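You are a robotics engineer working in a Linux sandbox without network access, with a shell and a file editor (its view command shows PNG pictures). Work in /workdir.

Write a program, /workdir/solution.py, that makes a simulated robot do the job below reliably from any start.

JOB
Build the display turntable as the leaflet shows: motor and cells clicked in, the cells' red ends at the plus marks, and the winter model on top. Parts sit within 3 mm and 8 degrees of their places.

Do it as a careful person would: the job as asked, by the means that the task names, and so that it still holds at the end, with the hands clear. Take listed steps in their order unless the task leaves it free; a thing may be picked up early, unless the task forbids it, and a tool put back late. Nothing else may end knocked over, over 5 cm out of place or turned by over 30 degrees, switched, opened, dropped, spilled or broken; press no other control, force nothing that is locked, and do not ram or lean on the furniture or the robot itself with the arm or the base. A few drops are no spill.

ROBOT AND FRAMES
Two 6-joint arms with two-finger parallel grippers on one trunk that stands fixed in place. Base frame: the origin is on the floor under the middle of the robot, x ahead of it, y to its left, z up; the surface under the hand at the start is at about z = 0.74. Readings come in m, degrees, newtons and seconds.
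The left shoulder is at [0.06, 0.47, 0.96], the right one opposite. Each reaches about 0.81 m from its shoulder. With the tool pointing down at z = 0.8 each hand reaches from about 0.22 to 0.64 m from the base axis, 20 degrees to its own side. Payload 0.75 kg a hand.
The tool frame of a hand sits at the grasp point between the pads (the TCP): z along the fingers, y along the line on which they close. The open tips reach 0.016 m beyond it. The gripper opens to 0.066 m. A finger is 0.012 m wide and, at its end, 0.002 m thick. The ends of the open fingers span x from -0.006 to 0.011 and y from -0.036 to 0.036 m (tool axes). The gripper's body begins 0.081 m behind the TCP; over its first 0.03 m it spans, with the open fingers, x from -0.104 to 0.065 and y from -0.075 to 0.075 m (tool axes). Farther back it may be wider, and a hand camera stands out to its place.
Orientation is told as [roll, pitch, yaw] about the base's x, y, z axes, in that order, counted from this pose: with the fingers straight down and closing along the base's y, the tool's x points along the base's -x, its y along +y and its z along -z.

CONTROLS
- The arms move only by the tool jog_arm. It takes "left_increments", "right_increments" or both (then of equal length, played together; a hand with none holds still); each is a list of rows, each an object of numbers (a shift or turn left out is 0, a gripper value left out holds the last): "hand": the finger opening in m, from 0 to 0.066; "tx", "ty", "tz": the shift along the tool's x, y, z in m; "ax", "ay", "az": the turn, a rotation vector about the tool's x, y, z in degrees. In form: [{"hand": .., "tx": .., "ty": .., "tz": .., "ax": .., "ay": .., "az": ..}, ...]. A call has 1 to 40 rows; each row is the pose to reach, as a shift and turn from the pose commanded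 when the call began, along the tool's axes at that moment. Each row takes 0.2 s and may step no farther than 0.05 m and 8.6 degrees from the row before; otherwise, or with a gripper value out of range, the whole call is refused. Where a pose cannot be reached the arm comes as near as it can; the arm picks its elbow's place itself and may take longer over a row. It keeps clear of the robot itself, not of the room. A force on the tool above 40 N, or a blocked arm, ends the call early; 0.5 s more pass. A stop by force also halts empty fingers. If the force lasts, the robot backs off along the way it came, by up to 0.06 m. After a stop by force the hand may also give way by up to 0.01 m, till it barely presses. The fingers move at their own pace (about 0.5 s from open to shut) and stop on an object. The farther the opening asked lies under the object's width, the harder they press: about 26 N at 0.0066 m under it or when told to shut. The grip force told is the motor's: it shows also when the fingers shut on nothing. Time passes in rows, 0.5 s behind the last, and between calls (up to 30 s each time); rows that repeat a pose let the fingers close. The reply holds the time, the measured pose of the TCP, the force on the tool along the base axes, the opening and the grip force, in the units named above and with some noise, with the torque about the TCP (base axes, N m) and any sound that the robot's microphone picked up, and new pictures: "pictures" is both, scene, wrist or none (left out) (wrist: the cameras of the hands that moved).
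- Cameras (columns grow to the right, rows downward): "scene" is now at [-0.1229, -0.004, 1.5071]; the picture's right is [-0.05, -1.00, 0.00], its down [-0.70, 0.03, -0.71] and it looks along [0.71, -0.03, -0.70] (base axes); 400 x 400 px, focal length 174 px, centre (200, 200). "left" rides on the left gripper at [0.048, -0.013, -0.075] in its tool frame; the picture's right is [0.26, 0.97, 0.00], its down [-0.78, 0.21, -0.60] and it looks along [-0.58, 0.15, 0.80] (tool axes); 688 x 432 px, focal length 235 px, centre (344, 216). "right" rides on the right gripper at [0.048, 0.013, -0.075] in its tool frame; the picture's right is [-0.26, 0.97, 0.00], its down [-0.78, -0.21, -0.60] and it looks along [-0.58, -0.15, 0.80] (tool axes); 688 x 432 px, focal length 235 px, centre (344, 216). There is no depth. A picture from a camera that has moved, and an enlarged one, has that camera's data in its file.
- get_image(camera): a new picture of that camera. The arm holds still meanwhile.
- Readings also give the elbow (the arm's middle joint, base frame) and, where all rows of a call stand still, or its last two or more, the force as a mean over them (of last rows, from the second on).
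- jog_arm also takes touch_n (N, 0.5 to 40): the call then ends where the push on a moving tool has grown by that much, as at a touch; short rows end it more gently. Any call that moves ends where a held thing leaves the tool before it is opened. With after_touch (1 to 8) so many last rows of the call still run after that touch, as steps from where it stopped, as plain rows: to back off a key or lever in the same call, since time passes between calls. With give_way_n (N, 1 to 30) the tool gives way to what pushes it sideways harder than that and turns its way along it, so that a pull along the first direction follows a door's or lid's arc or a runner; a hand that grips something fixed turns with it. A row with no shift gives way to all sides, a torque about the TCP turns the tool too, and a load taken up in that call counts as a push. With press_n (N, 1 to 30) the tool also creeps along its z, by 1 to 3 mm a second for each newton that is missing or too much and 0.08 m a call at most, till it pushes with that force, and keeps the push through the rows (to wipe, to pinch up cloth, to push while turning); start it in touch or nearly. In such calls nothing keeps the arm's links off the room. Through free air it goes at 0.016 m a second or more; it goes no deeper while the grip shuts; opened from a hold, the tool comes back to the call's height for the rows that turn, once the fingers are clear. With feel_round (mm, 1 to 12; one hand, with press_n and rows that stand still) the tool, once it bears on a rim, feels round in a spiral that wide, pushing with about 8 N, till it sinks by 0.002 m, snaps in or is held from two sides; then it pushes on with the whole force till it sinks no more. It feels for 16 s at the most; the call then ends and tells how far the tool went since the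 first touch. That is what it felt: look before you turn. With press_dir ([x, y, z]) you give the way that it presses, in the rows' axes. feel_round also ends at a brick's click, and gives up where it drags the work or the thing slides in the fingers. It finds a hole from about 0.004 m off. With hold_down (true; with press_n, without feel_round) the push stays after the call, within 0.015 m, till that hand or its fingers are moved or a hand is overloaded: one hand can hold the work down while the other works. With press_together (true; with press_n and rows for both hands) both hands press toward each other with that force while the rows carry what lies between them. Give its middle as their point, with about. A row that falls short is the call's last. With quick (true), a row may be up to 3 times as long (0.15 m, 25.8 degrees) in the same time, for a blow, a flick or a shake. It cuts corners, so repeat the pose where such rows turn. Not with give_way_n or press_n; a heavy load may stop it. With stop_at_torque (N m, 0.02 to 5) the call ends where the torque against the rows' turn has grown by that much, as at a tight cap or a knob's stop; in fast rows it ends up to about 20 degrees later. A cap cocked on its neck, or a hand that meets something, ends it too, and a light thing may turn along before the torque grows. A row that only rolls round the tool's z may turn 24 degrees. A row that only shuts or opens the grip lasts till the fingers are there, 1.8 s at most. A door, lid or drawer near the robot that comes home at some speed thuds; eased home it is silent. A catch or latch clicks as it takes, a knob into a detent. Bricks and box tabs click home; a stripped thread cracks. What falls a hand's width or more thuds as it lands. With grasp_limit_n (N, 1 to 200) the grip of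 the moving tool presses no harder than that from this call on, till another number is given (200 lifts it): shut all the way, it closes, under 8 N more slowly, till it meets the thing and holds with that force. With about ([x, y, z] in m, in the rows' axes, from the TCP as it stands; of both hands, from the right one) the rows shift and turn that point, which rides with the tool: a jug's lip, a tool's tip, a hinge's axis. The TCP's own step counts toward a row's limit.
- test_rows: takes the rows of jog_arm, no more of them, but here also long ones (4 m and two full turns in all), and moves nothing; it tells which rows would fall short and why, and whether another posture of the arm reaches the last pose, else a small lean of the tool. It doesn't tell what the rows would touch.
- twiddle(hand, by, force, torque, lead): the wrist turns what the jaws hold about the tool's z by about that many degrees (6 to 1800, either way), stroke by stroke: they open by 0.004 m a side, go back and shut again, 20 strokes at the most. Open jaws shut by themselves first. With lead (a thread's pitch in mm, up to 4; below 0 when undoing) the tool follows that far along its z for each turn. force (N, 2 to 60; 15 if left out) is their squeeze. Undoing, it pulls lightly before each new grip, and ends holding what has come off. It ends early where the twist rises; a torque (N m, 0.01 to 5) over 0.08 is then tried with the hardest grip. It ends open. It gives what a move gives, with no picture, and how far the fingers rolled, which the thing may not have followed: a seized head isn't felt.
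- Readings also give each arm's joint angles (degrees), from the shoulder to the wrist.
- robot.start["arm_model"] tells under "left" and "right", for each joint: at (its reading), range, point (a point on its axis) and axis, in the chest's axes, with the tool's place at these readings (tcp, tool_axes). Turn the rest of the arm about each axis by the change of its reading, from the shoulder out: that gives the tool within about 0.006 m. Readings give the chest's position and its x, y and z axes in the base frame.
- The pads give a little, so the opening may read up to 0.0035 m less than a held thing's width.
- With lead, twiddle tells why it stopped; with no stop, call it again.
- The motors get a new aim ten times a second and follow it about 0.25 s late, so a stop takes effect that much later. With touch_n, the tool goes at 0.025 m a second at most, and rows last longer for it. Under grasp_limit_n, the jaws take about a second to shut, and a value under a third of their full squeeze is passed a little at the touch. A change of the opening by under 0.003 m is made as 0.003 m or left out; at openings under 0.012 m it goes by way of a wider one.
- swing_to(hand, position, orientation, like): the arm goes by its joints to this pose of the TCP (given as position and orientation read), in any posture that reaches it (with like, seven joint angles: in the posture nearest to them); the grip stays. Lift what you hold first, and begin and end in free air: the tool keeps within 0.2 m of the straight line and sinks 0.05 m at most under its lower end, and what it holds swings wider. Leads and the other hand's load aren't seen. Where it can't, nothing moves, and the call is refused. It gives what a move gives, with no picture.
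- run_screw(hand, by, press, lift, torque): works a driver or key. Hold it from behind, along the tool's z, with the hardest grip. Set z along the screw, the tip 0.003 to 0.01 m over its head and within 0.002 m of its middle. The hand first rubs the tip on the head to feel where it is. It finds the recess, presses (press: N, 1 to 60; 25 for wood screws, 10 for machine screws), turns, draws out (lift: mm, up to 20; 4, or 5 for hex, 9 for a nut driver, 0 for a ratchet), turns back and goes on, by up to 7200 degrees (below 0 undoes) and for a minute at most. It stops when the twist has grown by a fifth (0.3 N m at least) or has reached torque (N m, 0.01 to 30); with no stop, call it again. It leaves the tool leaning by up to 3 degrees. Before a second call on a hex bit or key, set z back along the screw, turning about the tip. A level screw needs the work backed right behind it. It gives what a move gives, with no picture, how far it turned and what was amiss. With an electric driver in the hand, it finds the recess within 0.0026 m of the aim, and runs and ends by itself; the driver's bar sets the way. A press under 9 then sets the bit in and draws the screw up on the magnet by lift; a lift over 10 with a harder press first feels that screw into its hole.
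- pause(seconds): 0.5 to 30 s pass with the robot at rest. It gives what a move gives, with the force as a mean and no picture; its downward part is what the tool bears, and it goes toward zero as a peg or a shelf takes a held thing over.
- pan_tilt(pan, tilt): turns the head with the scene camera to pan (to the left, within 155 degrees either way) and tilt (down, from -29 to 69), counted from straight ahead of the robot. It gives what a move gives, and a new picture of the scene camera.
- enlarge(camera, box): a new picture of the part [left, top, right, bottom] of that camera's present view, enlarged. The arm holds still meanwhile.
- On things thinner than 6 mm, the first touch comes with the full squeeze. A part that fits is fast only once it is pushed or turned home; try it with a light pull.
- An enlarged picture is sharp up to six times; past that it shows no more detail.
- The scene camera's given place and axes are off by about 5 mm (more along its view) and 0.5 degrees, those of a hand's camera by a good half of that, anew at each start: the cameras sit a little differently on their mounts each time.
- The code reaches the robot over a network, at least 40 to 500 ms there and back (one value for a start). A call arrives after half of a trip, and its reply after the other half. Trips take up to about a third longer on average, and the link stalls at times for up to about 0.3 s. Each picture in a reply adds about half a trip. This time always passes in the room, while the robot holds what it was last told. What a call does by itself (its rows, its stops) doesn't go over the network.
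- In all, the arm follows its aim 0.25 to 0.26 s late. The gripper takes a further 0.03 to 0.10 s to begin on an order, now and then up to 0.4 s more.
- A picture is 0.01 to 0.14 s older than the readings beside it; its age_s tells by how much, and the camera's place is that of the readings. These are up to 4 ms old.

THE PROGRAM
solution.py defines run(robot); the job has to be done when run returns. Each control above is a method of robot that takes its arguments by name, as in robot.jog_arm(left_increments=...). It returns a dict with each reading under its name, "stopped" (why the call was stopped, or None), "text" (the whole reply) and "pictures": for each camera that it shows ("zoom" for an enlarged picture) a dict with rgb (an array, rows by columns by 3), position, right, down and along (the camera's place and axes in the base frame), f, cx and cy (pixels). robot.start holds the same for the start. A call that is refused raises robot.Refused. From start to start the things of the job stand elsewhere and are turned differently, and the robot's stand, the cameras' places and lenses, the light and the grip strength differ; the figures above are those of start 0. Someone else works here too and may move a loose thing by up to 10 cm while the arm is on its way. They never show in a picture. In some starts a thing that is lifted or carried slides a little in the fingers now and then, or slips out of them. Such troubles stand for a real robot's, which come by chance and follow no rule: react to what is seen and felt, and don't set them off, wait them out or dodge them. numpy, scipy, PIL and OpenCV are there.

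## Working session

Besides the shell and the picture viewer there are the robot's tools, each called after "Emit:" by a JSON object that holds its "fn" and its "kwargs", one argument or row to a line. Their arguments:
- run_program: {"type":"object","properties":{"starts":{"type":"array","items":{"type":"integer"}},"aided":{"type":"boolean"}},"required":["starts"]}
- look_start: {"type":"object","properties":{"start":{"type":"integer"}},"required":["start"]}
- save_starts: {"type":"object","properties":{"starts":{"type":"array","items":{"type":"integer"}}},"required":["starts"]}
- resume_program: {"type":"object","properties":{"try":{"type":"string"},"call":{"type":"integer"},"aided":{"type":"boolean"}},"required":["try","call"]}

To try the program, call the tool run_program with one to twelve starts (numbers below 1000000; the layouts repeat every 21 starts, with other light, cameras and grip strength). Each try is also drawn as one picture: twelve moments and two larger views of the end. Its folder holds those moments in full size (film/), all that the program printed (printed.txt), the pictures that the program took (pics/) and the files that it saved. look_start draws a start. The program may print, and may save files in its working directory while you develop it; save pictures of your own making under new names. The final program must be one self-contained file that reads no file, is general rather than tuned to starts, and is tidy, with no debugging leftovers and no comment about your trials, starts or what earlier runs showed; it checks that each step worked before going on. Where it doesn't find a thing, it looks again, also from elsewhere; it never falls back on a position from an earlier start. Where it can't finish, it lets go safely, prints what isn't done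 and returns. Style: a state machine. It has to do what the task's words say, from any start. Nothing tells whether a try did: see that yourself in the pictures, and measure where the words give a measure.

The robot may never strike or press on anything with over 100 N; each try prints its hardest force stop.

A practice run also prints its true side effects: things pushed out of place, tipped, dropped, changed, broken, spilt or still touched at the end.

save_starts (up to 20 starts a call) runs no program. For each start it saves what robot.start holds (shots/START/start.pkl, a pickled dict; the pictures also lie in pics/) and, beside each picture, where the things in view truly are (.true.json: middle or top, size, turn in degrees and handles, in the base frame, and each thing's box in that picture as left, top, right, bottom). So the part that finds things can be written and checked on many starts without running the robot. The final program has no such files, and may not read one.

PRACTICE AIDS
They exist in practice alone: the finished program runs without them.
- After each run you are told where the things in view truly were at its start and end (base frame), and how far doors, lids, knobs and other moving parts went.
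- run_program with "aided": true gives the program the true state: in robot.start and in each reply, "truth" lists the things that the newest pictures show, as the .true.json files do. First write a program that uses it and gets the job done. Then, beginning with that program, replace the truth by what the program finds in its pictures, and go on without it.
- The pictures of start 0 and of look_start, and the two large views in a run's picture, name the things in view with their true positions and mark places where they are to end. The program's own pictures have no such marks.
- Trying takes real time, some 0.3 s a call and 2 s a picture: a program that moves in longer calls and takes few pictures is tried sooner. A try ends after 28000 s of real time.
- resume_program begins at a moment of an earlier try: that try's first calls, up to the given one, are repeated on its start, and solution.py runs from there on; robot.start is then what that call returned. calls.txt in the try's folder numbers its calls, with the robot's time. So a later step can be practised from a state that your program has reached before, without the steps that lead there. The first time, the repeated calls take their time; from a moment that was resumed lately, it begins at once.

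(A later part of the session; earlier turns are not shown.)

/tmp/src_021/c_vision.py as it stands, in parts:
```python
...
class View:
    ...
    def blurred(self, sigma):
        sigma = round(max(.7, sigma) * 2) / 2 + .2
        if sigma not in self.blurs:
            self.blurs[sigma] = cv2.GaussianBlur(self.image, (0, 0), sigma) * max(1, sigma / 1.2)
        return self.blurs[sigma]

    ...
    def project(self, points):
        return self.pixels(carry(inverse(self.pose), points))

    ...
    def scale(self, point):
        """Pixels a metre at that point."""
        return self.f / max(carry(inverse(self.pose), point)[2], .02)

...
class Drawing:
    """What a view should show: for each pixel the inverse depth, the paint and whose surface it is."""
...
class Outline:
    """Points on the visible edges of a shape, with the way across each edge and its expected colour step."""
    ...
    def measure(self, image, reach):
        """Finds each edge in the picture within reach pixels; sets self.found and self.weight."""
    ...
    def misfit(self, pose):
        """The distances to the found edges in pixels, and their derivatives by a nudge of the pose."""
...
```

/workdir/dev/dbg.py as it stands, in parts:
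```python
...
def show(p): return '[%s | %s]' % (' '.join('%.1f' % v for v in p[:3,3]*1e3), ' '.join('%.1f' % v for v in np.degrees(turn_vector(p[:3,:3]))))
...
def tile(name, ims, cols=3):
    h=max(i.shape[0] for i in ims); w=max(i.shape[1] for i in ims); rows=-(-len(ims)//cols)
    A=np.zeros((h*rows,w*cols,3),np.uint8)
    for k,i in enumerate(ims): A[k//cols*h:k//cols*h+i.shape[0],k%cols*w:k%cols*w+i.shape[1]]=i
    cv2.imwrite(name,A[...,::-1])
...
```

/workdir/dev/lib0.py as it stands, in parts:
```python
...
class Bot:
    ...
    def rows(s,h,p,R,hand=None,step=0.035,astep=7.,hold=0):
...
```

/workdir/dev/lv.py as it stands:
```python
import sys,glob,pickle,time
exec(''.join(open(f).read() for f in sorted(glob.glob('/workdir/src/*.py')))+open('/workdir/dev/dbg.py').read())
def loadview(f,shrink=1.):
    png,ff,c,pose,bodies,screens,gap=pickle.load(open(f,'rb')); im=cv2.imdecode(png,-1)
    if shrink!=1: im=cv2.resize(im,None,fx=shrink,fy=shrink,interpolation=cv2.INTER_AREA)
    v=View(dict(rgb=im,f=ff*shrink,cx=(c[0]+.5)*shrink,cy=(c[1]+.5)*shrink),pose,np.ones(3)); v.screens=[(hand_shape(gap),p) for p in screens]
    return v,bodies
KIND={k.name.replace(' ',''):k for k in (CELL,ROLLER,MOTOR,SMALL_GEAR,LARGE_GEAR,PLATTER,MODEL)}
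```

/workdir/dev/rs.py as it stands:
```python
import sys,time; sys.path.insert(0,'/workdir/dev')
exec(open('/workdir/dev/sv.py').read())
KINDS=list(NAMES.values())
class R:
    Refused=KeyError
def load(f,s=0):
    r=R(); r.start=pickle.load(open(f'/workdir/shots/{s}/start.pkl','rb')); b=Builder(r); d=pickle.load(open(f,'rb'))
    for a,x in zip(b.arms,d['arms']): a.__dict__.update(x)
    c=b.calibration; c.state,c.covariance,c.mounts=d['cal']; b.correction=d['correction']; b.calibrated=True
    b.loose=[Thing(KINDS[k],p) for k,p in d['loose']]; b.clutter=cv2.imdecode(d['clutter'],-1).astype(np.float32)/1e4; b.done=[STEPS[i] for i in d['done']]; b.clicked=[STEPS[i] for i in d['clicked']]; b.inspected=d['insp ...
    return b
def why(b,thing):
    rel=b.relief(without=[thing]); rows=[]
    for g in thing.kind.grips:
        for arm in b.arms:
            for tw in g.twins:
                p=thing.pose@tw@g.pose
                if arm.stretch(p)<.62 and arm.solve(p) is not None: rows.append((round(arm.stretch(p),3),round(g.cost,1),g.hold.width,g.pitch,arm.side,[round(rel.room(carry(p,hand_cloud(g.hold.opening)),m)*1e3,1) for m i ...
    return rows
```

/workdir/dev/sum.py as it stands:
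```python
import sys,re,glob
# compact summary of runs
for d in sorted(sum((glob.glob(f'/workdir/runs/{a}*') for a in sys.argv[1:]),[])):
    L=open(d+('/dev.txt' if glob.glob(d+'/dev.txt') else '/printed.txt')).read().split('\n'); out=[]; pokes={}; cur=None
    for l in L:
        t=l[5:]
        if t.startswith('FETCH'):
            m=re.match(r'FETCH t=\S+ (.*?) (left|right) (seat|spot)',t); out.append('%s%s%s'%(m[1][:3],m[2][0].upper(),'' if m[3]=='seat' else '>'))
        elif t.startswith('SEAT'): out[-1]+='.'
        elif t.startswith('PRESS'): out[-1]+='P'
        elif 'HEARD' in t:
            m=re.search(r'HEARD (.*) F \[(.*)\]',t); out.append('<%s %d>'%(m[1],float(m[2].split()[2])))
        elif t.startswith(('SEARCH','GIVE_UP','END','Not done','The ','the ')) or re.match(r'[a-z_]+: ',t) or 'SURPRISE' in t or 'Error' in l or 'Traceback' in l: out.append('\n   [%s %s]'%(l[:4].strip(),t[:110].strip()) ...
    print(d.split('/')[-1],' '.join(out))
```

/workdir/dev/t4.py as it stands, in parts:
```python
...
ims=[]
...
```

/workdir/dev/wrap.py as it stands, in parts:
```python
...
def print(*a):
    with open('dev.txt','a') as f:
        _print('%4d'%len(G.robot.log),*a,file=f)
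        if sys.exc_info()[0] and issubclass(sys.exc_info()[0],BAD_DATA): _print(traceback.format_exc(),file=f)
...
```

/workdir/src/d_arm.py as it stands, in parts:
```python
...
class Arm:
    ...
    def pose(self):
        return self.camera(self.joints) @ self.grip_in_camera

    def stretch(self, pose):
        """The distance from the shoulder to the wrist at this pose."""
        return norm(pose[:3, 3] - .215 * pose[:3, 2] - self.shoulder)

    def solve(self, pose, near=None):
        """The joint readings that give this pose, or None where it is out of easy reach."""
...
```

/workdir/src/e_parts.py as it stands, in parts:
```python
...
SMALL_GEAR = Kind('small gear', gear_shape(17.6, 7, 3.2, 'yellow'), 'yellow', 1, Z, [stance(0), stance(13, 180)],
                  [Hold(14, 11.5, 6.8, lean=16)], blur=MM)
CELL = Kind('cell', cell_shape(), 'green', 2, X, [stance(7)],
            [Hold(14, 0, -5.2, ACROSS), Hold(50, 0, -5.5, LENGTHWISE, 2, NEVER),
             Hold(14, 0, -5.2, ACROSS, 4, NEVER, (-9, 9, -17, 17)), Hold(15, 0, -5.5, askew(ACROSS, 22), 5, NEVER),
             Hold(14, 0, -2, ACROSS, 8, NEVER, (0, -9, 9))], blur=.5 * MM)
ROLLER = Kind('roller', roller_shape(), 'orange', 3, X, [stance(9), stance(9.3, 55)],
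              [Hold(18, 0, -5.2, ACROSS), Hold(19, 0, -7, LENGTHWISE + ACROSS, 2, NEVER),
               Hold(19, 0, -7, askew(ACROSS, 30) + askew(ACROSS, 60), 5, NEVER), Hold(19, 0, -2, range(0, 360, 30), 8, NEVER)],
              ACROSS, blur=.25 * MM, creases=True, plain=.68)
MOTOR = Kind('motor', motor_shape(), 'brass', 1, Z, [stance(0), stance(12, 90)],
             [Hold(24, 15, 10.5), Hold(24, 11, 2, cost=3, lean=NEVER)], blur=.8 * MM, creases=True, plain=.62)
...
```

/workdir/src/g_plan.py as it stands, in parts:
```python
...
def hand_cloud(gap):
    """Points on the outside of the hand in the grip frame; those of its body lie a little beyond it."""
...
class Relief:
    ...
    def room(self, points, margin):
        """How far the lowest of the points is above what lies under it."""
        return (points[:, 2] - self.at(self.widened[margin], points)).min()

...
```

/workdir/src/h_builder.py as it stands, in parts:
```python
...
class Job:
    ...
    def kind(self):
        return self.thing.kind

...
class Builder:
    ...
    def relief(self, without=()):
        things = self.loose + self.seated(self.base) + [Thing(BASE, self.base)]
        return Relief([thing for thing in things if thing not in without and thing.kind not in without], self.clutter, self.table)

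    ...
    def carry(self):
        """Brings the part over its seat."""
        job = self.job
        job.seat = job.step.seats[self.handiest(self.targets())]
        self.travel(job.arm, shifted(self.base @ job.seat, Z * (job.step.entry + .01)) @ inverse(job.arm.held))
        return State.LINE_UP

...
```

```bash
cd /workdir; python3 dev/sum.py 022 | cut -c1-200 | awk '{k=$0; sub(/^ *\[[0-9]+ /,"",k); if(k==p){n++}else{if(n)print "      x" n; n=0; print}; p=k}'
```

```text
022_start0 celL> rolL> motL> 
   [91 fetch: the motor is not where it was seen] motL> basL> 
   [140 base left 0.97 664 mm[-2.68 2.04 -4.25] deg[0.5 0.6 0.1] SURPRISE] 
   [140 base left 0.97 664 mm[0.00 0.00 -4.25] deg[0.5 0.6 0.0] SURPRISE] celL. <snap 10> celL. <snap 15> motL motL.... <snap 17> larL> larL. smaL. rolL. rolL. rolL. plaR. modR. 
   [580 END troubles 1 done 10 real 888]
022_start1 smaL> motL> basR> 
   [119 base right 0.96 514 mm[-0.52 0.33 -0.60] deg[0.2 0.1 -28.6] SURPRISE] celL. <snap 13> celL. <snap 5> motL. <snap 21> larL> larL. smaL 
   [313 grasp: the small gear is not where it was seen] smaL. rolL. rolL. rolL> rolL. plaR. modR. 
   [577 END troubles 1 done 10 real 969]
022_start10 
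   [22 base right 0.96 576 mm[-49.16 18.19 -1.00] deg[-0.0 -0.2 0.1] SURPRISE] basL> celL 
   [77 fetch: the cell is not where it was seen] celL 
      x8
   [212 fetch: the cell is not where it was seen] 
   [225 SEARCH t=396/481] 
   [227 choose: the cell cannot be taken where it lies] 
   [236 SEARCH t=415/517] 
   [238 choose: the cell cannot be taken where it lies] 
   [247 SEARCH t=435/559] 
   [249 choose: the cell cannot be taken where it lies] 
   [258 SEARCH t=455/593] 
   [260 choose: the cell cannot be taken where it lies] 
   [269 SEARCH t=475/633] 
   [271 choose: the cell cannot be taken where it lies] 
   [280 SEARCH t=496/670] 
   [282 choose: the cell cannot be taken where it lies] 
   [291 SEARCH t=516/715] 
   [293 choose: the cell cannot be taken where it lies] 
   [302 SEARCH t=536/750] 
   [304 choose: the cell cannot be taken where it lies] 
   [313 SEARCH t=555/790] 
   [315 choose: the cell cannot be taken where it lies] 
   [324 SEARCH t=575/826] 
   [326 choose: the cell cannot be taken where it lies] 
   [335 SEARCH t=595/860] 
   [337 choose: the cell cannot be taken where it lies] 
   [346 SEARCH t=614/897] 
   [348 choose: the cell cannot be taken where it lies] 
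   [357 SEARCH t=634/941] 
   [359 choose: the cell cannot be taken where it lies] 
   [368 SEARCH t=656/979] 
   [370 choose: the cell cannot be taken where it lies] 
   [379 SEARCH t=676/1011] 
   [381 choose: the cell cannot be taken where it lies] 
   [390 SEARCH t=698/1049] 
   [392 choose: the cell cannot be taken where it lies] 
   [401 SEARCH t=719/1083] 
   [403 choose: the cell cannot be taken where it lies] 
   [412 SEARCH t=740/1123] 
   [414 choose: the cell cannot be taken where it lies] 
   [423 SEARCH t=761/1162] 
   [425 choose: the cell cannot be taken where it lies] 
   [434 SEARCH t=781/1193] 
   [436 choose: the cell cannot be taken where it lies] 
   [445 SEARCH t=801/1222] 
   [447 choose: the cell cannot be taken where it lies] 
   [447 GIVE_UP t=814/1233] 
   [447 Not done: cell, cell, motor, large gear, small gear, roller, roller, roller, platter, model] 
   [448 END troubles 31 done 0 real 1237]
022_start11 basR> celL. <snap 15> celL. <snap 7> motL 
   [152 fetch: the motor is not where it was seen] motL. <snap 19> larL> larL. smaL. rolL. rolL> rolL. rolL> rolL.. plaR. modR. 
   [554 END troubles 1 done 10 real 914]
022_start13 rolR> motL> basR> 
   [119 base right 0.57 820 mm[1.86 1.41 -0.51] deg[-2.2 2.3 -2.7] SURPRISE] 
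   [119 base right 0.96 798 mm[0.27 0.05 0.04] deg[-0.1 -0.1 -23.3] SURPRISE] celL. <snap 7> celL. <snap 10> motL.P <snap 18> larL. smaL> smaL. rolL.. rolL. 
   [436 choose: the roller cannot be taken where it lies] 
      x2
   [464 choose: the roller cannot be taken where it lies] rolR> 
   [475 choose: the roller cannot be taken where it lies] 
      x3
   [512 choose: the roller cannot be taken where it lies] rolR 
   [523 choose: the roller cannot be taken where it lies] 
      x12
   [641 choose: the roller cannot be taken where it lies] rolR> 
   [652 choose: the roller cannot be taken where it lies] 
      x7
   [716 GIVE_UP t=927/1520] 
   [716 Not done: roller, platter, model] 
   [716 END troubles 31 done 7 real 1520]
022_start14 larL> rolR> basR> 
   [122 base left 0.69 562 mm[-0.58 -1.35 -0.41] deg[0.1 0.3 -37.3] SURPRISE] 
   [122 drag: the base is not where it was] celL. <snap 16> celL. <snap 16> motL. <snap 20> larL. smaL. rolR. rolL. rolL> rolL.. plaR. modR> modR. 
   [583 END troubles 1 done 10 real 1017]
022_start2 celL> basR> celL. <snap 8> celL. <snap 9> motL.. <snap 18> larL> larL. 
   [288 choose: the small gear cannot be taken where it lies] 
      x30
   [559 GIVE_UP t=433/1204] 
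   [559 Not done: small gear, roller, roller, roller, platter, model] 
   [559 END troubles 31 done 4 real 1205]
022_start3 larL> motL> basR> celL 
   [153 base left 0.52 724 mm[-0.37 0.01 0.10] deg[-0.0 0.1 23.4] SURPRISE] 
   [153 line_up: the base is not where it was] celL 
   [187 base left 0.52 721 mm[-0.32 -0.04 0.23] deg[0.1 0.2 23.8] SURPRISE] 
   [187 line_up: the base is not where it was] celL 
   [220 base left 0.52 725 mm[-0.15 -0.04 0.35] deg[0.0 0.2 23.1] SURPRISE] 
   [220 line_up: the base is not where it was] celL 
   [247 carry: the cell cannot be put in place as it is held] 
   [248 set_down: the cell cannot be put in place as it is held] celL. <snap 10> celL. <snap 5> motL motL. <snap 18> larL. smaR.. rolL. rolL> rolL. rolL> rolL. plaR. modR. 
   [710 END troubles 5 done 10 real 1378]
022_start5 basR> 
   [62 base right 0.53 785 mm[-0.25 -0.25 -0.11] deg[0.0 0.2 4.0] SURPRISE] 
   [62 base right 0.54 774 mm[-0.28 -0.20 -0.09] deg[-0.1 0.1 -17.2] SURPRISE] 
   [62 drag: the base is not where it was] celL. <snap 8> celL> celL. <snap 9> motL. <snap 18> larL. 
   [245 choose: the small gear cannot be taken where it lies] 
      x29
   [478 GIVE_UP t=438/1140] 
   [478 Not done: small gear, roller, roller, roller, platter, model] 
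   [478 END troubles 31 done 4 real 1140]
022_start6 basR> celL. <snap 5> celL> 
   [110 choose: the cell cannot be taken where it lies] 
   [119 survey: the base is not found] 
      x29
   [351 GIVE_UP t=232/1448] 
   [351 Not done: cell, motor, large gear, small gear, roller, roller, roller, platter, model] 
   [351 END troubles 31 done 1 real 1448]
022_start7 basR> celL. <snap 8> celL. <snap 8> motL. <snap 20> larL> larL. smaR.. rolL. rolL. rolR.. plaR. modR. 
   [503 END troubles 0 done 10 real 832]
022_start8 motL> basR> 
   [92 base left 0.54 860 mm[0.19 0.14 0.25] deg[-0.1 0.0 -2.9] SURPRISE] 
      x1
   [92 drag: the base is not where it was] celL. <snap 14> celL. <snap 6> motL.... <snap 21> larL> larL. smaL. rolL. rolL. rolL> rolL. plaR. modR. 
   [580 END troubles 1 done 10 real 924]
```

```bash
cd /workdir; cat >> dev/rs.py <<'E'
def why2(b,thing,n=14):
    rel=b.relief(without=[thing]); rows=[]
    for arm in b.arms:
        lim=arm.limits.copy(); arm.limits=np.radians([[-180,180]]*6)
        for g in thing.kind.grips:
            for tw in g.twins:
                p=thing.pose@tw@g.pose
                if arm.stretch(p)<.605 and arm.solve(p) is not None:
                    r=rel.room(carry(p,hand_cloud(g.hold.opening)),1)*1e3
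                    if r>-3: rows.append('%.3f w%d p%d %s room %.1f %s'%(arm.stretch(p),g.hold.width,g.pitch,arm.side,r,np.degrees(arm.solve(p)).round(1)))
        arm.limits=lim
    print('\n'.join(sorted(rows)[:n]))
def last(run): return max(glob.glob(f'/workdir/runs/{run}/state*.pkl'),key=lambda f:int(f.split('state')[-1][:-4]))
E
python3 - <<'E'
exec(open('/workdir/dev/rs.py').read())
for run,k in (('022_start2',SMALL_GEAR),('022_start5',SMALL_GEAR),('022_start13',ROLLER),('022_start6',CELL)):
    b=load(last(run)); print(run,b.table,[np.degrees(a.offsets).round(1) for a in b.arms],b.correction)
    for t in b.loose:
        if t.kind is k: print(show(t.pose)); why2(b,t,8)
E
sed -n '/celL\|FETCH/,$p' runs/022_start6/dev.txt | sed -n '20,45p' | cut -c1-200; ls runs/022_start6 | head -30 | tr '\n' ' '
```

```text
022_start2 0.7401443671628263 [array([-0.5,  0. , -0.1, -0.7,  1.5,  3.3]), array([ 1.3,  0.3, -0.5, -0.9, -2.1, -1.9])] [0. 0. 0.]
[628.7 -46.6 738.8 | 0.9 8.9 0.0]
0.595 w14 p-40 right room 4.4 [35.  72.9 28.5  2.2 47.9  9.3]
0.595 w14 p40 right room 2.8 [  35.1   69.3   36.9    1.7   42.7 -170.3]
0.597 w14 p-40 right room 3.9 [ 31.7  74.4  26.1  17.6  50.1 -15.4]
0.604 w14 p40 right room 5.0 [  38.5   74.4   26.   -12.9   52.3 -146.1]
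022_start5 0.7414224396330065 [array([ 0.8,  0. , -0. , -2.7,  0. , -0.6]), array([-0.3,  0. , -0.2,  1.4, -0.3, -0.8])] [-0.01  0.01  0.  ]
[732.4 238.2 740.7 | -2.4 8.6 -0.0]
0.599 w14 p-40 left room 5.2 [17.6 74.2 25.6  5.3 47.6  4.5]
0.599 w14 p40 left room 5.2 [  17.6   71.5   31.7    5.4   44.3 -175.7]
0.602 w14 p-40 left room 4.6 [ 14.3  77.9  18.6  19.5  52.6 -18.6]
0.602 w14 p40 left room 4.6 [ 14.2  73.9  27.4  20.7  48.3 159.5]
022_start13 0.7415328937679678 [array([-1.5, -0.2, -0.4,  4.1,  0.6,  1.6]), array([-0.7, -0.5,  0.6,  1.6, -1.2, -2.3])] [ 0.01 -0.    0.  ]
[656.4 -56.1 749.7 | 2.5 -6.2 44.0]
0.574 w19 p-40 right room -1.0 [ 35.4  68.   46.    0.4  20.1 -11.2]
0.578 w18 p-40 right room -0.5 [ 33.2  69.1  43.3  20.1  24.3 -25.9]
0.578 w19 p-44 right room -0.7 [ 38.1  69.1  43.4 -25.6  24.8  47.5]
0.580 w19 p-40 right room 1.1 [ 33.2  69.9  42.1  19.6  24.8 -25.4]
0.586 w19 p-40 right room 0.3 [ 37.5  71.2  36.9 -16.3  31.7  38.2]
0.588 w19 p-40 right room 0.2 [ 39.8  72.6  36.  -32.1  32.7  49. ]
0.593 w19 p-32 right room 0.7 [36.  74.  29.8 -3.8 38.2 -7.1]
0.598 w18 p-32 right room 2.7 [ 33.6  76.6  24.    8.7  43.  -14.3]
022_start6 0.7410668807968335 [array([-1. ,  0.1,  0.3, -1. ,  0.8, -0.4]), array([ 0.5, -0. , -0.4,  2. , -3. , -2.7])] [0.   0.02 0.  ]
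[539.3 307.3 750.3 | -17.2 -1.7 -167.8]
0.430 w14 p-32 left room -2.9 [ 25.6  35.8  99.4 -22.9  29.4  55.6]
0.430 w14 p32 left room -2.9 [  26.    35.2  101.4  -24.6   27.8 -122.3]
0.454 w14 p-24 left room -2.8 [23.5 38.1 92.9 -9.8 38.5 42.1]
0.454 w14 p24 left room -2.8 [  23.9   37.2   95.1  -10.4   36.7 -136.9]
0.463 w14 p-16 left room -2.8 [18.6 39.1 90.1  7.7 42.6 26.7]
0.463 w14 p16 left room -2.8 [  18.9   38.    92.4    7.8   40.8 -153.2]
0.478 w14 p-16 left room -2.7 [21.6 41.3 85.5 -2.  48.7 34.2]
0.478 w14 p16 left room -2.7 [  21.9   40.2   88.    -2.1   46.9 -145.3]
  83     sink mm[-0.02 0.60 6.53] deg[-0.2 0.1 -0.1] F [-0.7  0.4  1.6] | 2
  85     sink mm[0.19 0.35 -0.08] deg[-0.3 -0.1 0.0] F [0.7 0.1 1.6] | 2
  87 CARRY t=194/195
  91     held cell 0.90 0.90 mm[-0.23 -0.07 0.46] deg[-0.0 0.2 -0.2] gap 12.9
  92     base left 0.97 586 mm[-0.64 -0.47 0.61] deg[-0.0 0.1 -0.1] 
  92 SEAT t=202/208 cell 0 [0. 0. 0.] [ 63.  37.  89.  -7.  48. 145.]
 100       HEARD snap F [-4.4  7.5  5.6]
 102     sink mm[-0.09 -0.79 0.75] deg[-0.7 -0.5 0.1] F [-4.3  7.9 14.9] | 0.2,-0.7,17.6/1 -0.1,-0.7,15.1/2 0.3,-1.9,12.5/1 -0.1,-0.0,8.0/1 -0.1,-0.8,6.2/5 -0.1,-0.9,6.0/7 -0.1,-0.6,3.4/8 -0.3,-0.7,1.
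 102     press 22 dz 0.0 F [-4.3  7.9 14.9] [] 
 105 CHECK t=217/224
 106 FETCH t=218/226 cell left spot [0.55 0.43 0.74] cost 5.2 pitch -8 [553.7 305.6 746.6 | -17.4 -1.4 -169.7]
 110     loose cell 0.77 0.77 0.98 0.88 0.99 0.98 mm[-14.42 1.72 3.63] deg[0.0 -0.0 1.9] z 9.2 tilt 12
 110 choose: the cell cannot be taken where it lies
 110 RECOVER t=226/235
 110 SURVEY t=226/235
 119 survey: the base is not found
 119 RECOVER t=232/272
 119 SURVEY t=232/272
 127 survey: the base is not found
 127 RECOVER t=232/316
 127 SURVEY t=232/316
 135 survey: the base is not found
 135 RECOVER t=232/351
 135 SURVEY t=232/351
 143 survey: the base is not found
 143 RECOVER t=232/386
calls.txt dev.txt film film.png log.pkl o001_12_survey.jpg o002_77_loosecell.jpg o003_80_loosecell.jpg o004_91_heldcell.jpg o005_110_loosecell.jpg o006_119_survey.jpg o007_127_survey.jpg o008_135_survey.jpg o009_143_survey.jpg o010_151_survey.jpg o011_159_survey.jpg o012_167_survey.jpg o013_175_survey.jpg o014_183_survey.jpg o015_191_survey.jpg o016_199_survey.jpg o017_207_survey.jpg o018_215_survey.jpg o019_223_survey.jpg o020_231_survey.jpg o021_239_survey.jpg o022_247_survey.jpg o023_255_survey.jpg o024_263_survey.jpg o025_271_survey.jpg 
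```

View /workdir/runs/022_start6/o006_119_survey.jpg

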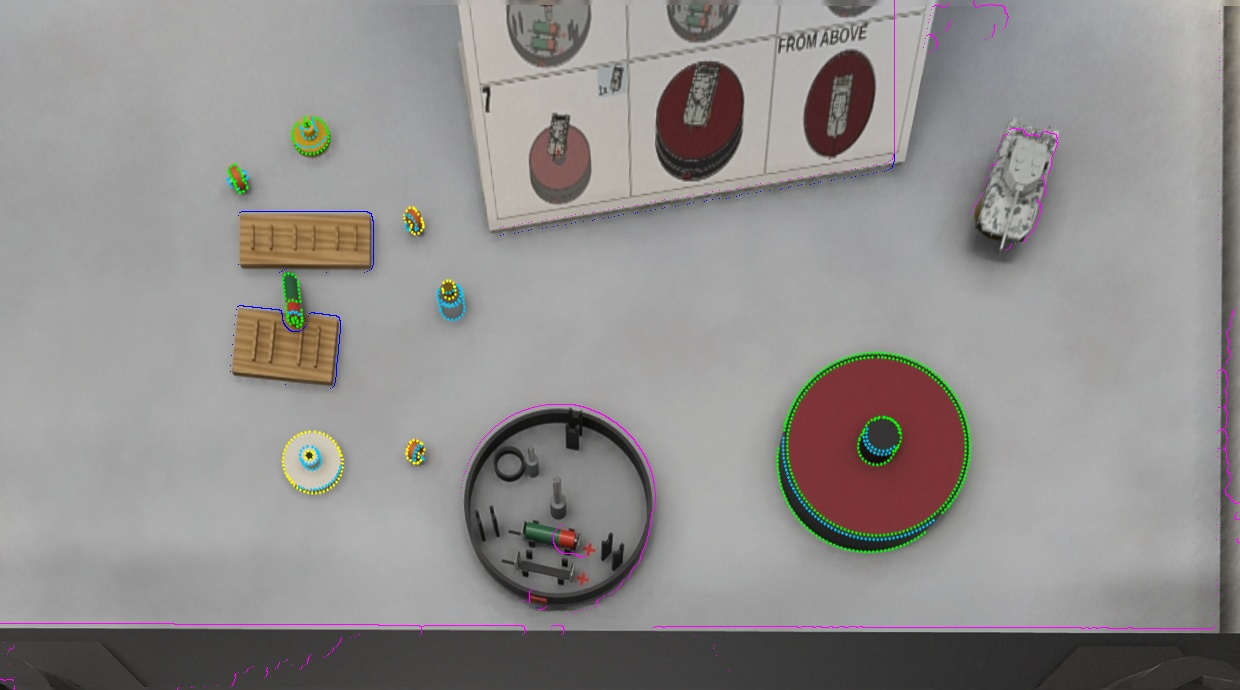

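```bash
cd /workdir; grep -A3 "^ 47[0-9] FETCH\|^ 51[0-9] FETCH\|^ 52[0-9] FETCH\|^ 6[45][0-9] FETCH" runs/022_start13/dev.txt | cut -c1-200; grep -h "loose motor" runs/022*/dev.txt | cut -c1-150; grep -h -B3 "small gear is not where" runs/022_start1/dev.txt | cut -c1-200; grep -h -A1 "^ *1[0-9] .*platter" runs/022*/dev.txt | grep platter | cut -c1-200
```

```text
 473 FETCH t=597/788 roller right spot [ 0.47 -0.01  0.74] cost 17.0 pitch -40 [656.4 -56.1 749.7 | 2.3 -5.7 44.6]
 475     loose roller 0.80 0.79 0.80 0.55 0.58 0.81 mm[0.87 -1.35 0.84] deg[-3.6 4.8 -15.3] z 9.0 tilt 0
 475 choose: the roller cannot be taken where it lies
 475 RECOVER t=646/804
--
 521 FETCH t=654/963 roller right seat cost 10.0 pitch 8 [656.7 -56.5 749.4 | 61.0 29.0 -117.2]
 523     loose roller 0.78 0.79 0.80 0.34 0.41 0.41 mm[0.55 -0.66 1.12] deg[-35.5 42.4 -20.0] z 9.0 tilt 0
 523 choose: the roller cannot be taken where it lies
 523 RECOVER t=720/974
--
 650 FETCH t=728/1355 roller right spot [ 0.47 -0.01  0.74] cost 16.8 pitch -40 [656.1 -56.2 749.8 | 2.0 -4.9 43.9]
 652     loose roller 0.81 0.81 0.80 0.57 0.62 0.80 mm[1.49 -1.18 0.69] deg[-3.1 4.1 -14.6] z 9.0 tilt 0
 652 choose: the roller cannot be taken where it lies
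 652 RECOVER t=919/1366
  91     loose motor 0.00 0.00 0.00 0.00 0.00 0.00 0.16 0.24 0.34 mm[0.00 0.00 0.00] deg[0.0 0.0 0.0] z -1.1 tilt 0
 108     loose motor 0.68 0.63 0.63 mm[-5.60 1.97 -0.00] deg[0.0 0.0 -0.0] z -0.0 tilt 0
 110     loose motor 0.56 0.56 0.61 0.57 0.55 0.60 0.31 0.35 0.34 mm[-0.20 -0.47 0.00] deg[-0.0 -0.0 0.0] z 0.0 tilt 0
 247     loose motor 0.49 0.68 0.64 mm[4.63 -3.06 -11.40] deg[0.0 0.0 -0.0] z -12.0 tilt 0
 249     loose motor 0.56 0.60 0.55 0.39 0.53 0.53 0.57 0.61 0.52 0.37 0.38 0.31 mm[-3.79 2.55 11.99] deg[0.0 -0.0 -0.0] z -0.0 tilt 0
 252     loose motor 0.61 0.68 0.71 0.63 0.70 0.69 0.37 0.41 0.46 mm[-0.15 0.56 -0.00] deg[0.0 0.0 0.0] z -0.0 tilt 0
 254     loose motor 0.51 0.52 0.59 0.51 0.56 0.56 0.34 0.37 0.43 mm[0.15 -0.35 0.00] deg[0.0 -0.0 -0.0] z -0.0 tilt 0
  65     loose motor 0.50 0.54 0.67 0.50 0.53 0.67 0.42 0.42 0.48 mm[-1.59 -2.40 0.00] deg[0.0 0.0 -0.0] z -0.0 tilt 0
  67     loose motor 0.58 0.57 0.60 0.57 0.55 0.62 0.41 0.40 0.37 mm[-0.39 0.83 -0.00] deg[-0.0 0.0 0.0] z -0.0 tilt 0
 202     loose motor 0.49 0.53 0.65 0.48 0.48 0.63 0.34 0.41 0.43 mm[1.65 -2.57 0.88] deg[-0.0 -0.0 -0.0] z 0.0 tilt 0
 204     loose motor 0.53 0.56 0.61 0.54 0.60 0.60 0.38 0.37 0.37 mm[-0.13 0.31 0.00] deg[-0.0 0.0 -0.0] z 0.0 tilt 0
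 152     loose motor 0.00 0.00 0.00 0.00 0.00 0.00 0.00 0.00 0.00 mm[0.00 0.00 0.00] deg[0.0 0.0 0.0] z 0.1 tilt 0
 168     loose motor 0.58 0.58 0.58 0.60 0.59 0.55 0.34 0.46 0.48 mm[-1.12 0.03 -0.00] deg[0.0 0.0 -0.0] z -0.0 tilt 0
 171     loose motor 0.65 0.61 0.69 mm[0.01 -0.10 -0.00] deg[0.0 0.0 -0.0] z -0.0 tilt 0
  70     loose motor 0.48 0.50 0.78 mm[2.07 -1.66 0.51] deg[-6.5 -8.6 0.0] z 0.5 tilt 11
  72     loose motor 0.67 0.70 0.77 0.56 0.58 0.60 mm[-3.56 2.89 -0.51] deg[6.5 8.6 -0.0] z 0.0 tilt 0
  74     loose motor 0.58 0.58 0.59 0.59 0.58 0.56 0.33 0.37 0.32 mm[0.21 -0.14 0.00] deg[-0.0 -0.0 0.0] z 0.0 tilt 0
 201     loose motor 0.63 0.61 0.67 mm[4.61 -4.06 0.07] deg[0.0 0.0 -0.0] z 0.0 tilt 0
 204     loose motor 0.68 0.66 0.76 mm[-0.20 -0.33 0.00] deg[-0.0 0.0 0.0] z 0.0 tilt 0
 209     loose motor 0.58 0.58 0.64 0.57 0.57 0.62 0.28 0.44 0.51 mm[0.24 -0.55 0.34] deg[0.0 0.0 -0.0] z 0.0 tilt 0
 211     loose motor 0.59 0.60 0.68 0.62 0.57 0.71 0.31 0.37 0.35 mm[0.19 0.09 0.00] deg[0.0 0.0 -0.0] z 0.0 tilt 0
 182     loose motor 0.45 0.44 0.57 0.44 0.44 0.54 0.34 0.37 0.49 mm[2.43 0.92 0.45] deg[0.0 0.0 -0.0] z -0.0 tilt 0
 184     loose motor 0.52 0.47 0.51 0.51 0.47 0.56 0.27 0.32 0.28 mm[0.11 0.05 0.00] deg[0.0 0.0 -0.0] z -0.0 tilt 0
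  67     loose motor 0.51 0.53 0.73 mm[9.30 -2.45 -2.43] deg[-4.9 -13.1 0.0] z -2.4 tilt 14
  69     loose motor 0.59 0.61 0.72 0.44 0.43 0.51 0.59 0.61 0.72 0.47 0.48 0.46 mm[-5.81 1.52 2.43] deg[4.9 13.1 0.0] z -0.0 tilt 0
  71     loose motor 0.55 0.60 0.72 0.56 0.62 0.67 0.34 0.33 0.44 mm[0.23 0.43 0.00] deg[-0.0 -0.0 0.0] z -0.0 tilt 0
 336     loose motor 0.55 0.69 0.68 mm[5.85 -3.00 -12.55] deg[0.0 0.0 -0.0] z -12.2 tilt 0
 338     loose motor 0.61 0.59 0.54 0.43 0.54 0.61 0.61 0.60 0.55 0.40 0.39 0.41 mm[-4.87 2.12 12.25] deg[-0.0 -0.0 0.0] z 0.0 tilt 0
 341     loose motor 0.59 0.66 0.63 0.59 0.65 0.67 0.45 0.46 0.40 mm[0.25 0.65 -0.01] deg[0.0 0.0 -0.0] z -0.0 tilt 0
 343     loose motor 0.60 0.57 0.60 0.59 0.57 0.65 0.39 0.36 0.34 mm[0.18 -0.29 0.00] deg[-0.0 -0.0 0.0] z -0.0 tilt 0
 177     loose motor 0.54 0.57 0.61 0.52 0.59 0.64 0.27 0.34 0.38 mm[2.09 -1.79 0.07] deg[0.0 -0.0 -0.0] z 0.0 tilt 0
 180     loose motor 0.59 0.60 0.55 0.62 0.60 0.52 0.37 0.38 0.38 mm[-0.27 0.19 -0.00] deg[0.0 0.0 0.0] z -0.0 tilt 0
 152     loose motor 0.66 0.63 0.62 mm[-2.37 -6.49 0.19] deg[0.0 0.0 -0.0] z -0.0 tilt 0
 156     loose motor 0.71 0.69 0.81 mm[0.70 -0.02 0.00] deg[0.0 -0.0 -0.0] z -0.0 tilt 0
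  41     loose motor 0.52 0.52 0.68 0.54 0.52 0.72 0.33 0.46 0.57 mm[-1.92 -1.41 0.00] deg[0.0 0.0 -0.0] z 0.0 tilt 0
  43     loose motor 0.61 0.62 0.62 0.63 0.59 0.59 0.33 0.36 0.34 mm[-1.06 -0.43 -0.00] deg[0.0 0.0 0.0] z 0.0 tilt 0
 191     loose motor 0.64 0.64 0.60 mm[-3.32 -1.59 -0.72] deg[0.0 0.0 -0.0] z -0.0 tilt 0
 193     loose motor 0.78 0.72 0.89 mm[-0.27 0.22 -0.00] deg[0.0 0.0 0.0] z -0.0 tilt 0
 308 FETCH t=468/505 small gear left seat cost 0.1 pitch 0 [430.0 160.0 740.0 | 0.0 0.0 -45.0]
 311     loose small gear 0.94 0.96 0.94 mm[1.76 8.44 1.07] deg[-0.0 -0.0 -0.0] z 0.0 tilt 0
 313     loose small gear 0.00 0.00 0.00 0.00 0.00 0.00 0.00 0.00 0.00 mm[0.00 0.00 0.00] deg[0.0 0.0 0.0] z 0.0 tilt 0
 313 grasp: the small gear is not where it was seen
  13     platter 1.00 model 0.81 large gear 0.90 cell 0.98 cell 0.96 roller 0.96 roller 0.90 roller 0.88 small gear 0.89 motor 0.73
  13     platter 1.00 model 1.01 large gear 0.94 cell 0.90 cell 0.88 roller 0.92 roller 0.91 roller 0.70 small gear 1.00 motor 0.85
  13     platter 1.00 model 1.00 large gear 1.00 cell 0.96 cell 0.88 roller 0.90 roller 0.86 roller 0.81 small gear 0.95 motor 0.79
  13     platter 0.94 model 0.91 large gear 1.00 cell 0.98 cell 0.95 roller 0.88 roller 0.87 roller 0.86 small gear 0.86 motor 0.86
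  13     platter 1.00 model 0.88 large gear 1.00 cell 0.90 cell 0.87 roller 0.90 roller 0.88 roller 0.84 small gear 0.91 motor 0.78
  13     platter 1.00 model 0.90 large gear 0.86 cell 0.94 cell 0.93 roller 0.95 roller 0.93 roller 0.89 small gear 0.81 motor 0.86
  13     platter 1.00 model 0.86 large gear 0.97 cell 0.92 cell 0.78 roller 0.89 roller 0.86 roller 0.81 small gear 0.93 motor 0.74
  13     platter 1.00 model 0.94 large gear 0.85 cell 0.98 cell 0.86 roller 0.84 roller 0.83 roller 0.80 small gear 0.91 motor 0.62
  13     platter 1.00 model 0.91 large gear 0.96 cell 0.92 cell 0.92 roller 0.95 roller 0.94 roller 0.87 small gear 0.87 motor 0.75
  12     platter 1.00 model 0.75 large gear 1.00 cell 0.98 cell 0.88 roller 0.90 roller 0.87 roller 0.77 small gear 0.93 motor 0.85
  13     platter 1.00 model 0.98 large gear 0.99 cell 0.98 cell 0.96 roller 0.93 roller 0.91 roller 0.89 small gear 0.90 motor 0.93
  13     platter 1.00 model 0.88 large gear 0.90 cell 0.98 cell 0.95 roller 0.93 roller 0.92 roller 0.84 small gear 0.91 motor 0.82
```

```bash
cd /workdir; cat dev/t4.py; ls runs/022*/v*loosemotor* | wc -l; cat > dev/t5.py <<'E'
exec(open('/workdir/dev/lv.py').read())
fs=sorted(glob.glob('/workdir/runs/022*/v*loosemotor*'))[2::4][:8]; ims=[]
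for f in fs:
    v,b=loadview(f); p=b[0]; c=v.project(carry(p,MOTOR.middle)); s=v.scale(p[:3,3]); h=int(.022*s)
    raw=np.clip(255*(v.image.clip(0,255)/255)**.8,0,255).astype(np.uint8)
    bd=Drawing(v,[]); o=Outline(bd,MOTOR.shape,p,True); sig=MOTOR.blur*s; o.measure(v.blurred(sig),round(2.5+sig)); m=o.misfit(p)[0]
    good=(np.abs(m)<1.2+.5*sig)&(o.weight>.15)
    k=340/(2*h); M=np.array([[k,0,170-k*c[0]],[0,k,170-k*c[1]]]); im=cv2.warpAffine(raw,M,(340,340),flags=cv2.INTER_CUBIC)
    for u,g,sg in zip(o.pixels,good,o.signed): cv2.circle(im,tuple(np.round(M[:,:2]@u+M[:,2]).astype(int)),2 if sg else 1,(0,255,0) if g else (255,0,0),-1)
    ims.append(im)
tile('/tmp/a.png',ims,4)
E
python3 dev/t5.py
```

```text
exec(open('/workdir/dev/lv.py').read())
fs=sorted(glob.glob('runs/021*/v*loosemotor.pkl'))[::2]+sorted(glob.glob('runs/021*/v*heldmotor.pkl'))
ims=[]
for f in fs[:12]:
    v,b=loadview(f); p=b[0]
    if 'loose' in f: p=frame((*p[:2,3],.74)); p=MOTOR.search(Drawing(v,[]),[p],.012)[0]; sg=MOTOR.fit(Drawing(v,[]),p,spread(.1,[10,10,.05]))
    else: sg=MOTOR.fit(Drawing(v,[]),p,spread(.1,.05))
    w=v.around(carry(sg.pose,Z*.015),.022); o=Outline(Drawing(w,[]),MOTOR.shape,sg.pose,True); s=v.scale(p[:3,3])*MOTOR.blur
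    o.measure(w.blurred(s),round(2.5+s)); good=(np.abs(o.misfit(sg.pose)[0])<1.2+.5*s)&(o.weight>.15)
    k=330/w.size[0]; im=cv2.resize(w.image.clip(0,255).astype(np.uint8),None,fx=k,fy=k,interpolation=cv2.INTER_CUBIC)
    for q,g in zip(o.pixels,good): cv2.circle(im,tuple(np.round((q+.5)*k).astype(int)),1,(0,255,0) if g else (255,0,0),-1)
    cv2.putText(im,'%.2f'%sg.score,(3,15),0,.5,(0,255,255)); ims.append(im)
tile('/tmp/m.png',ims,4)
38
```

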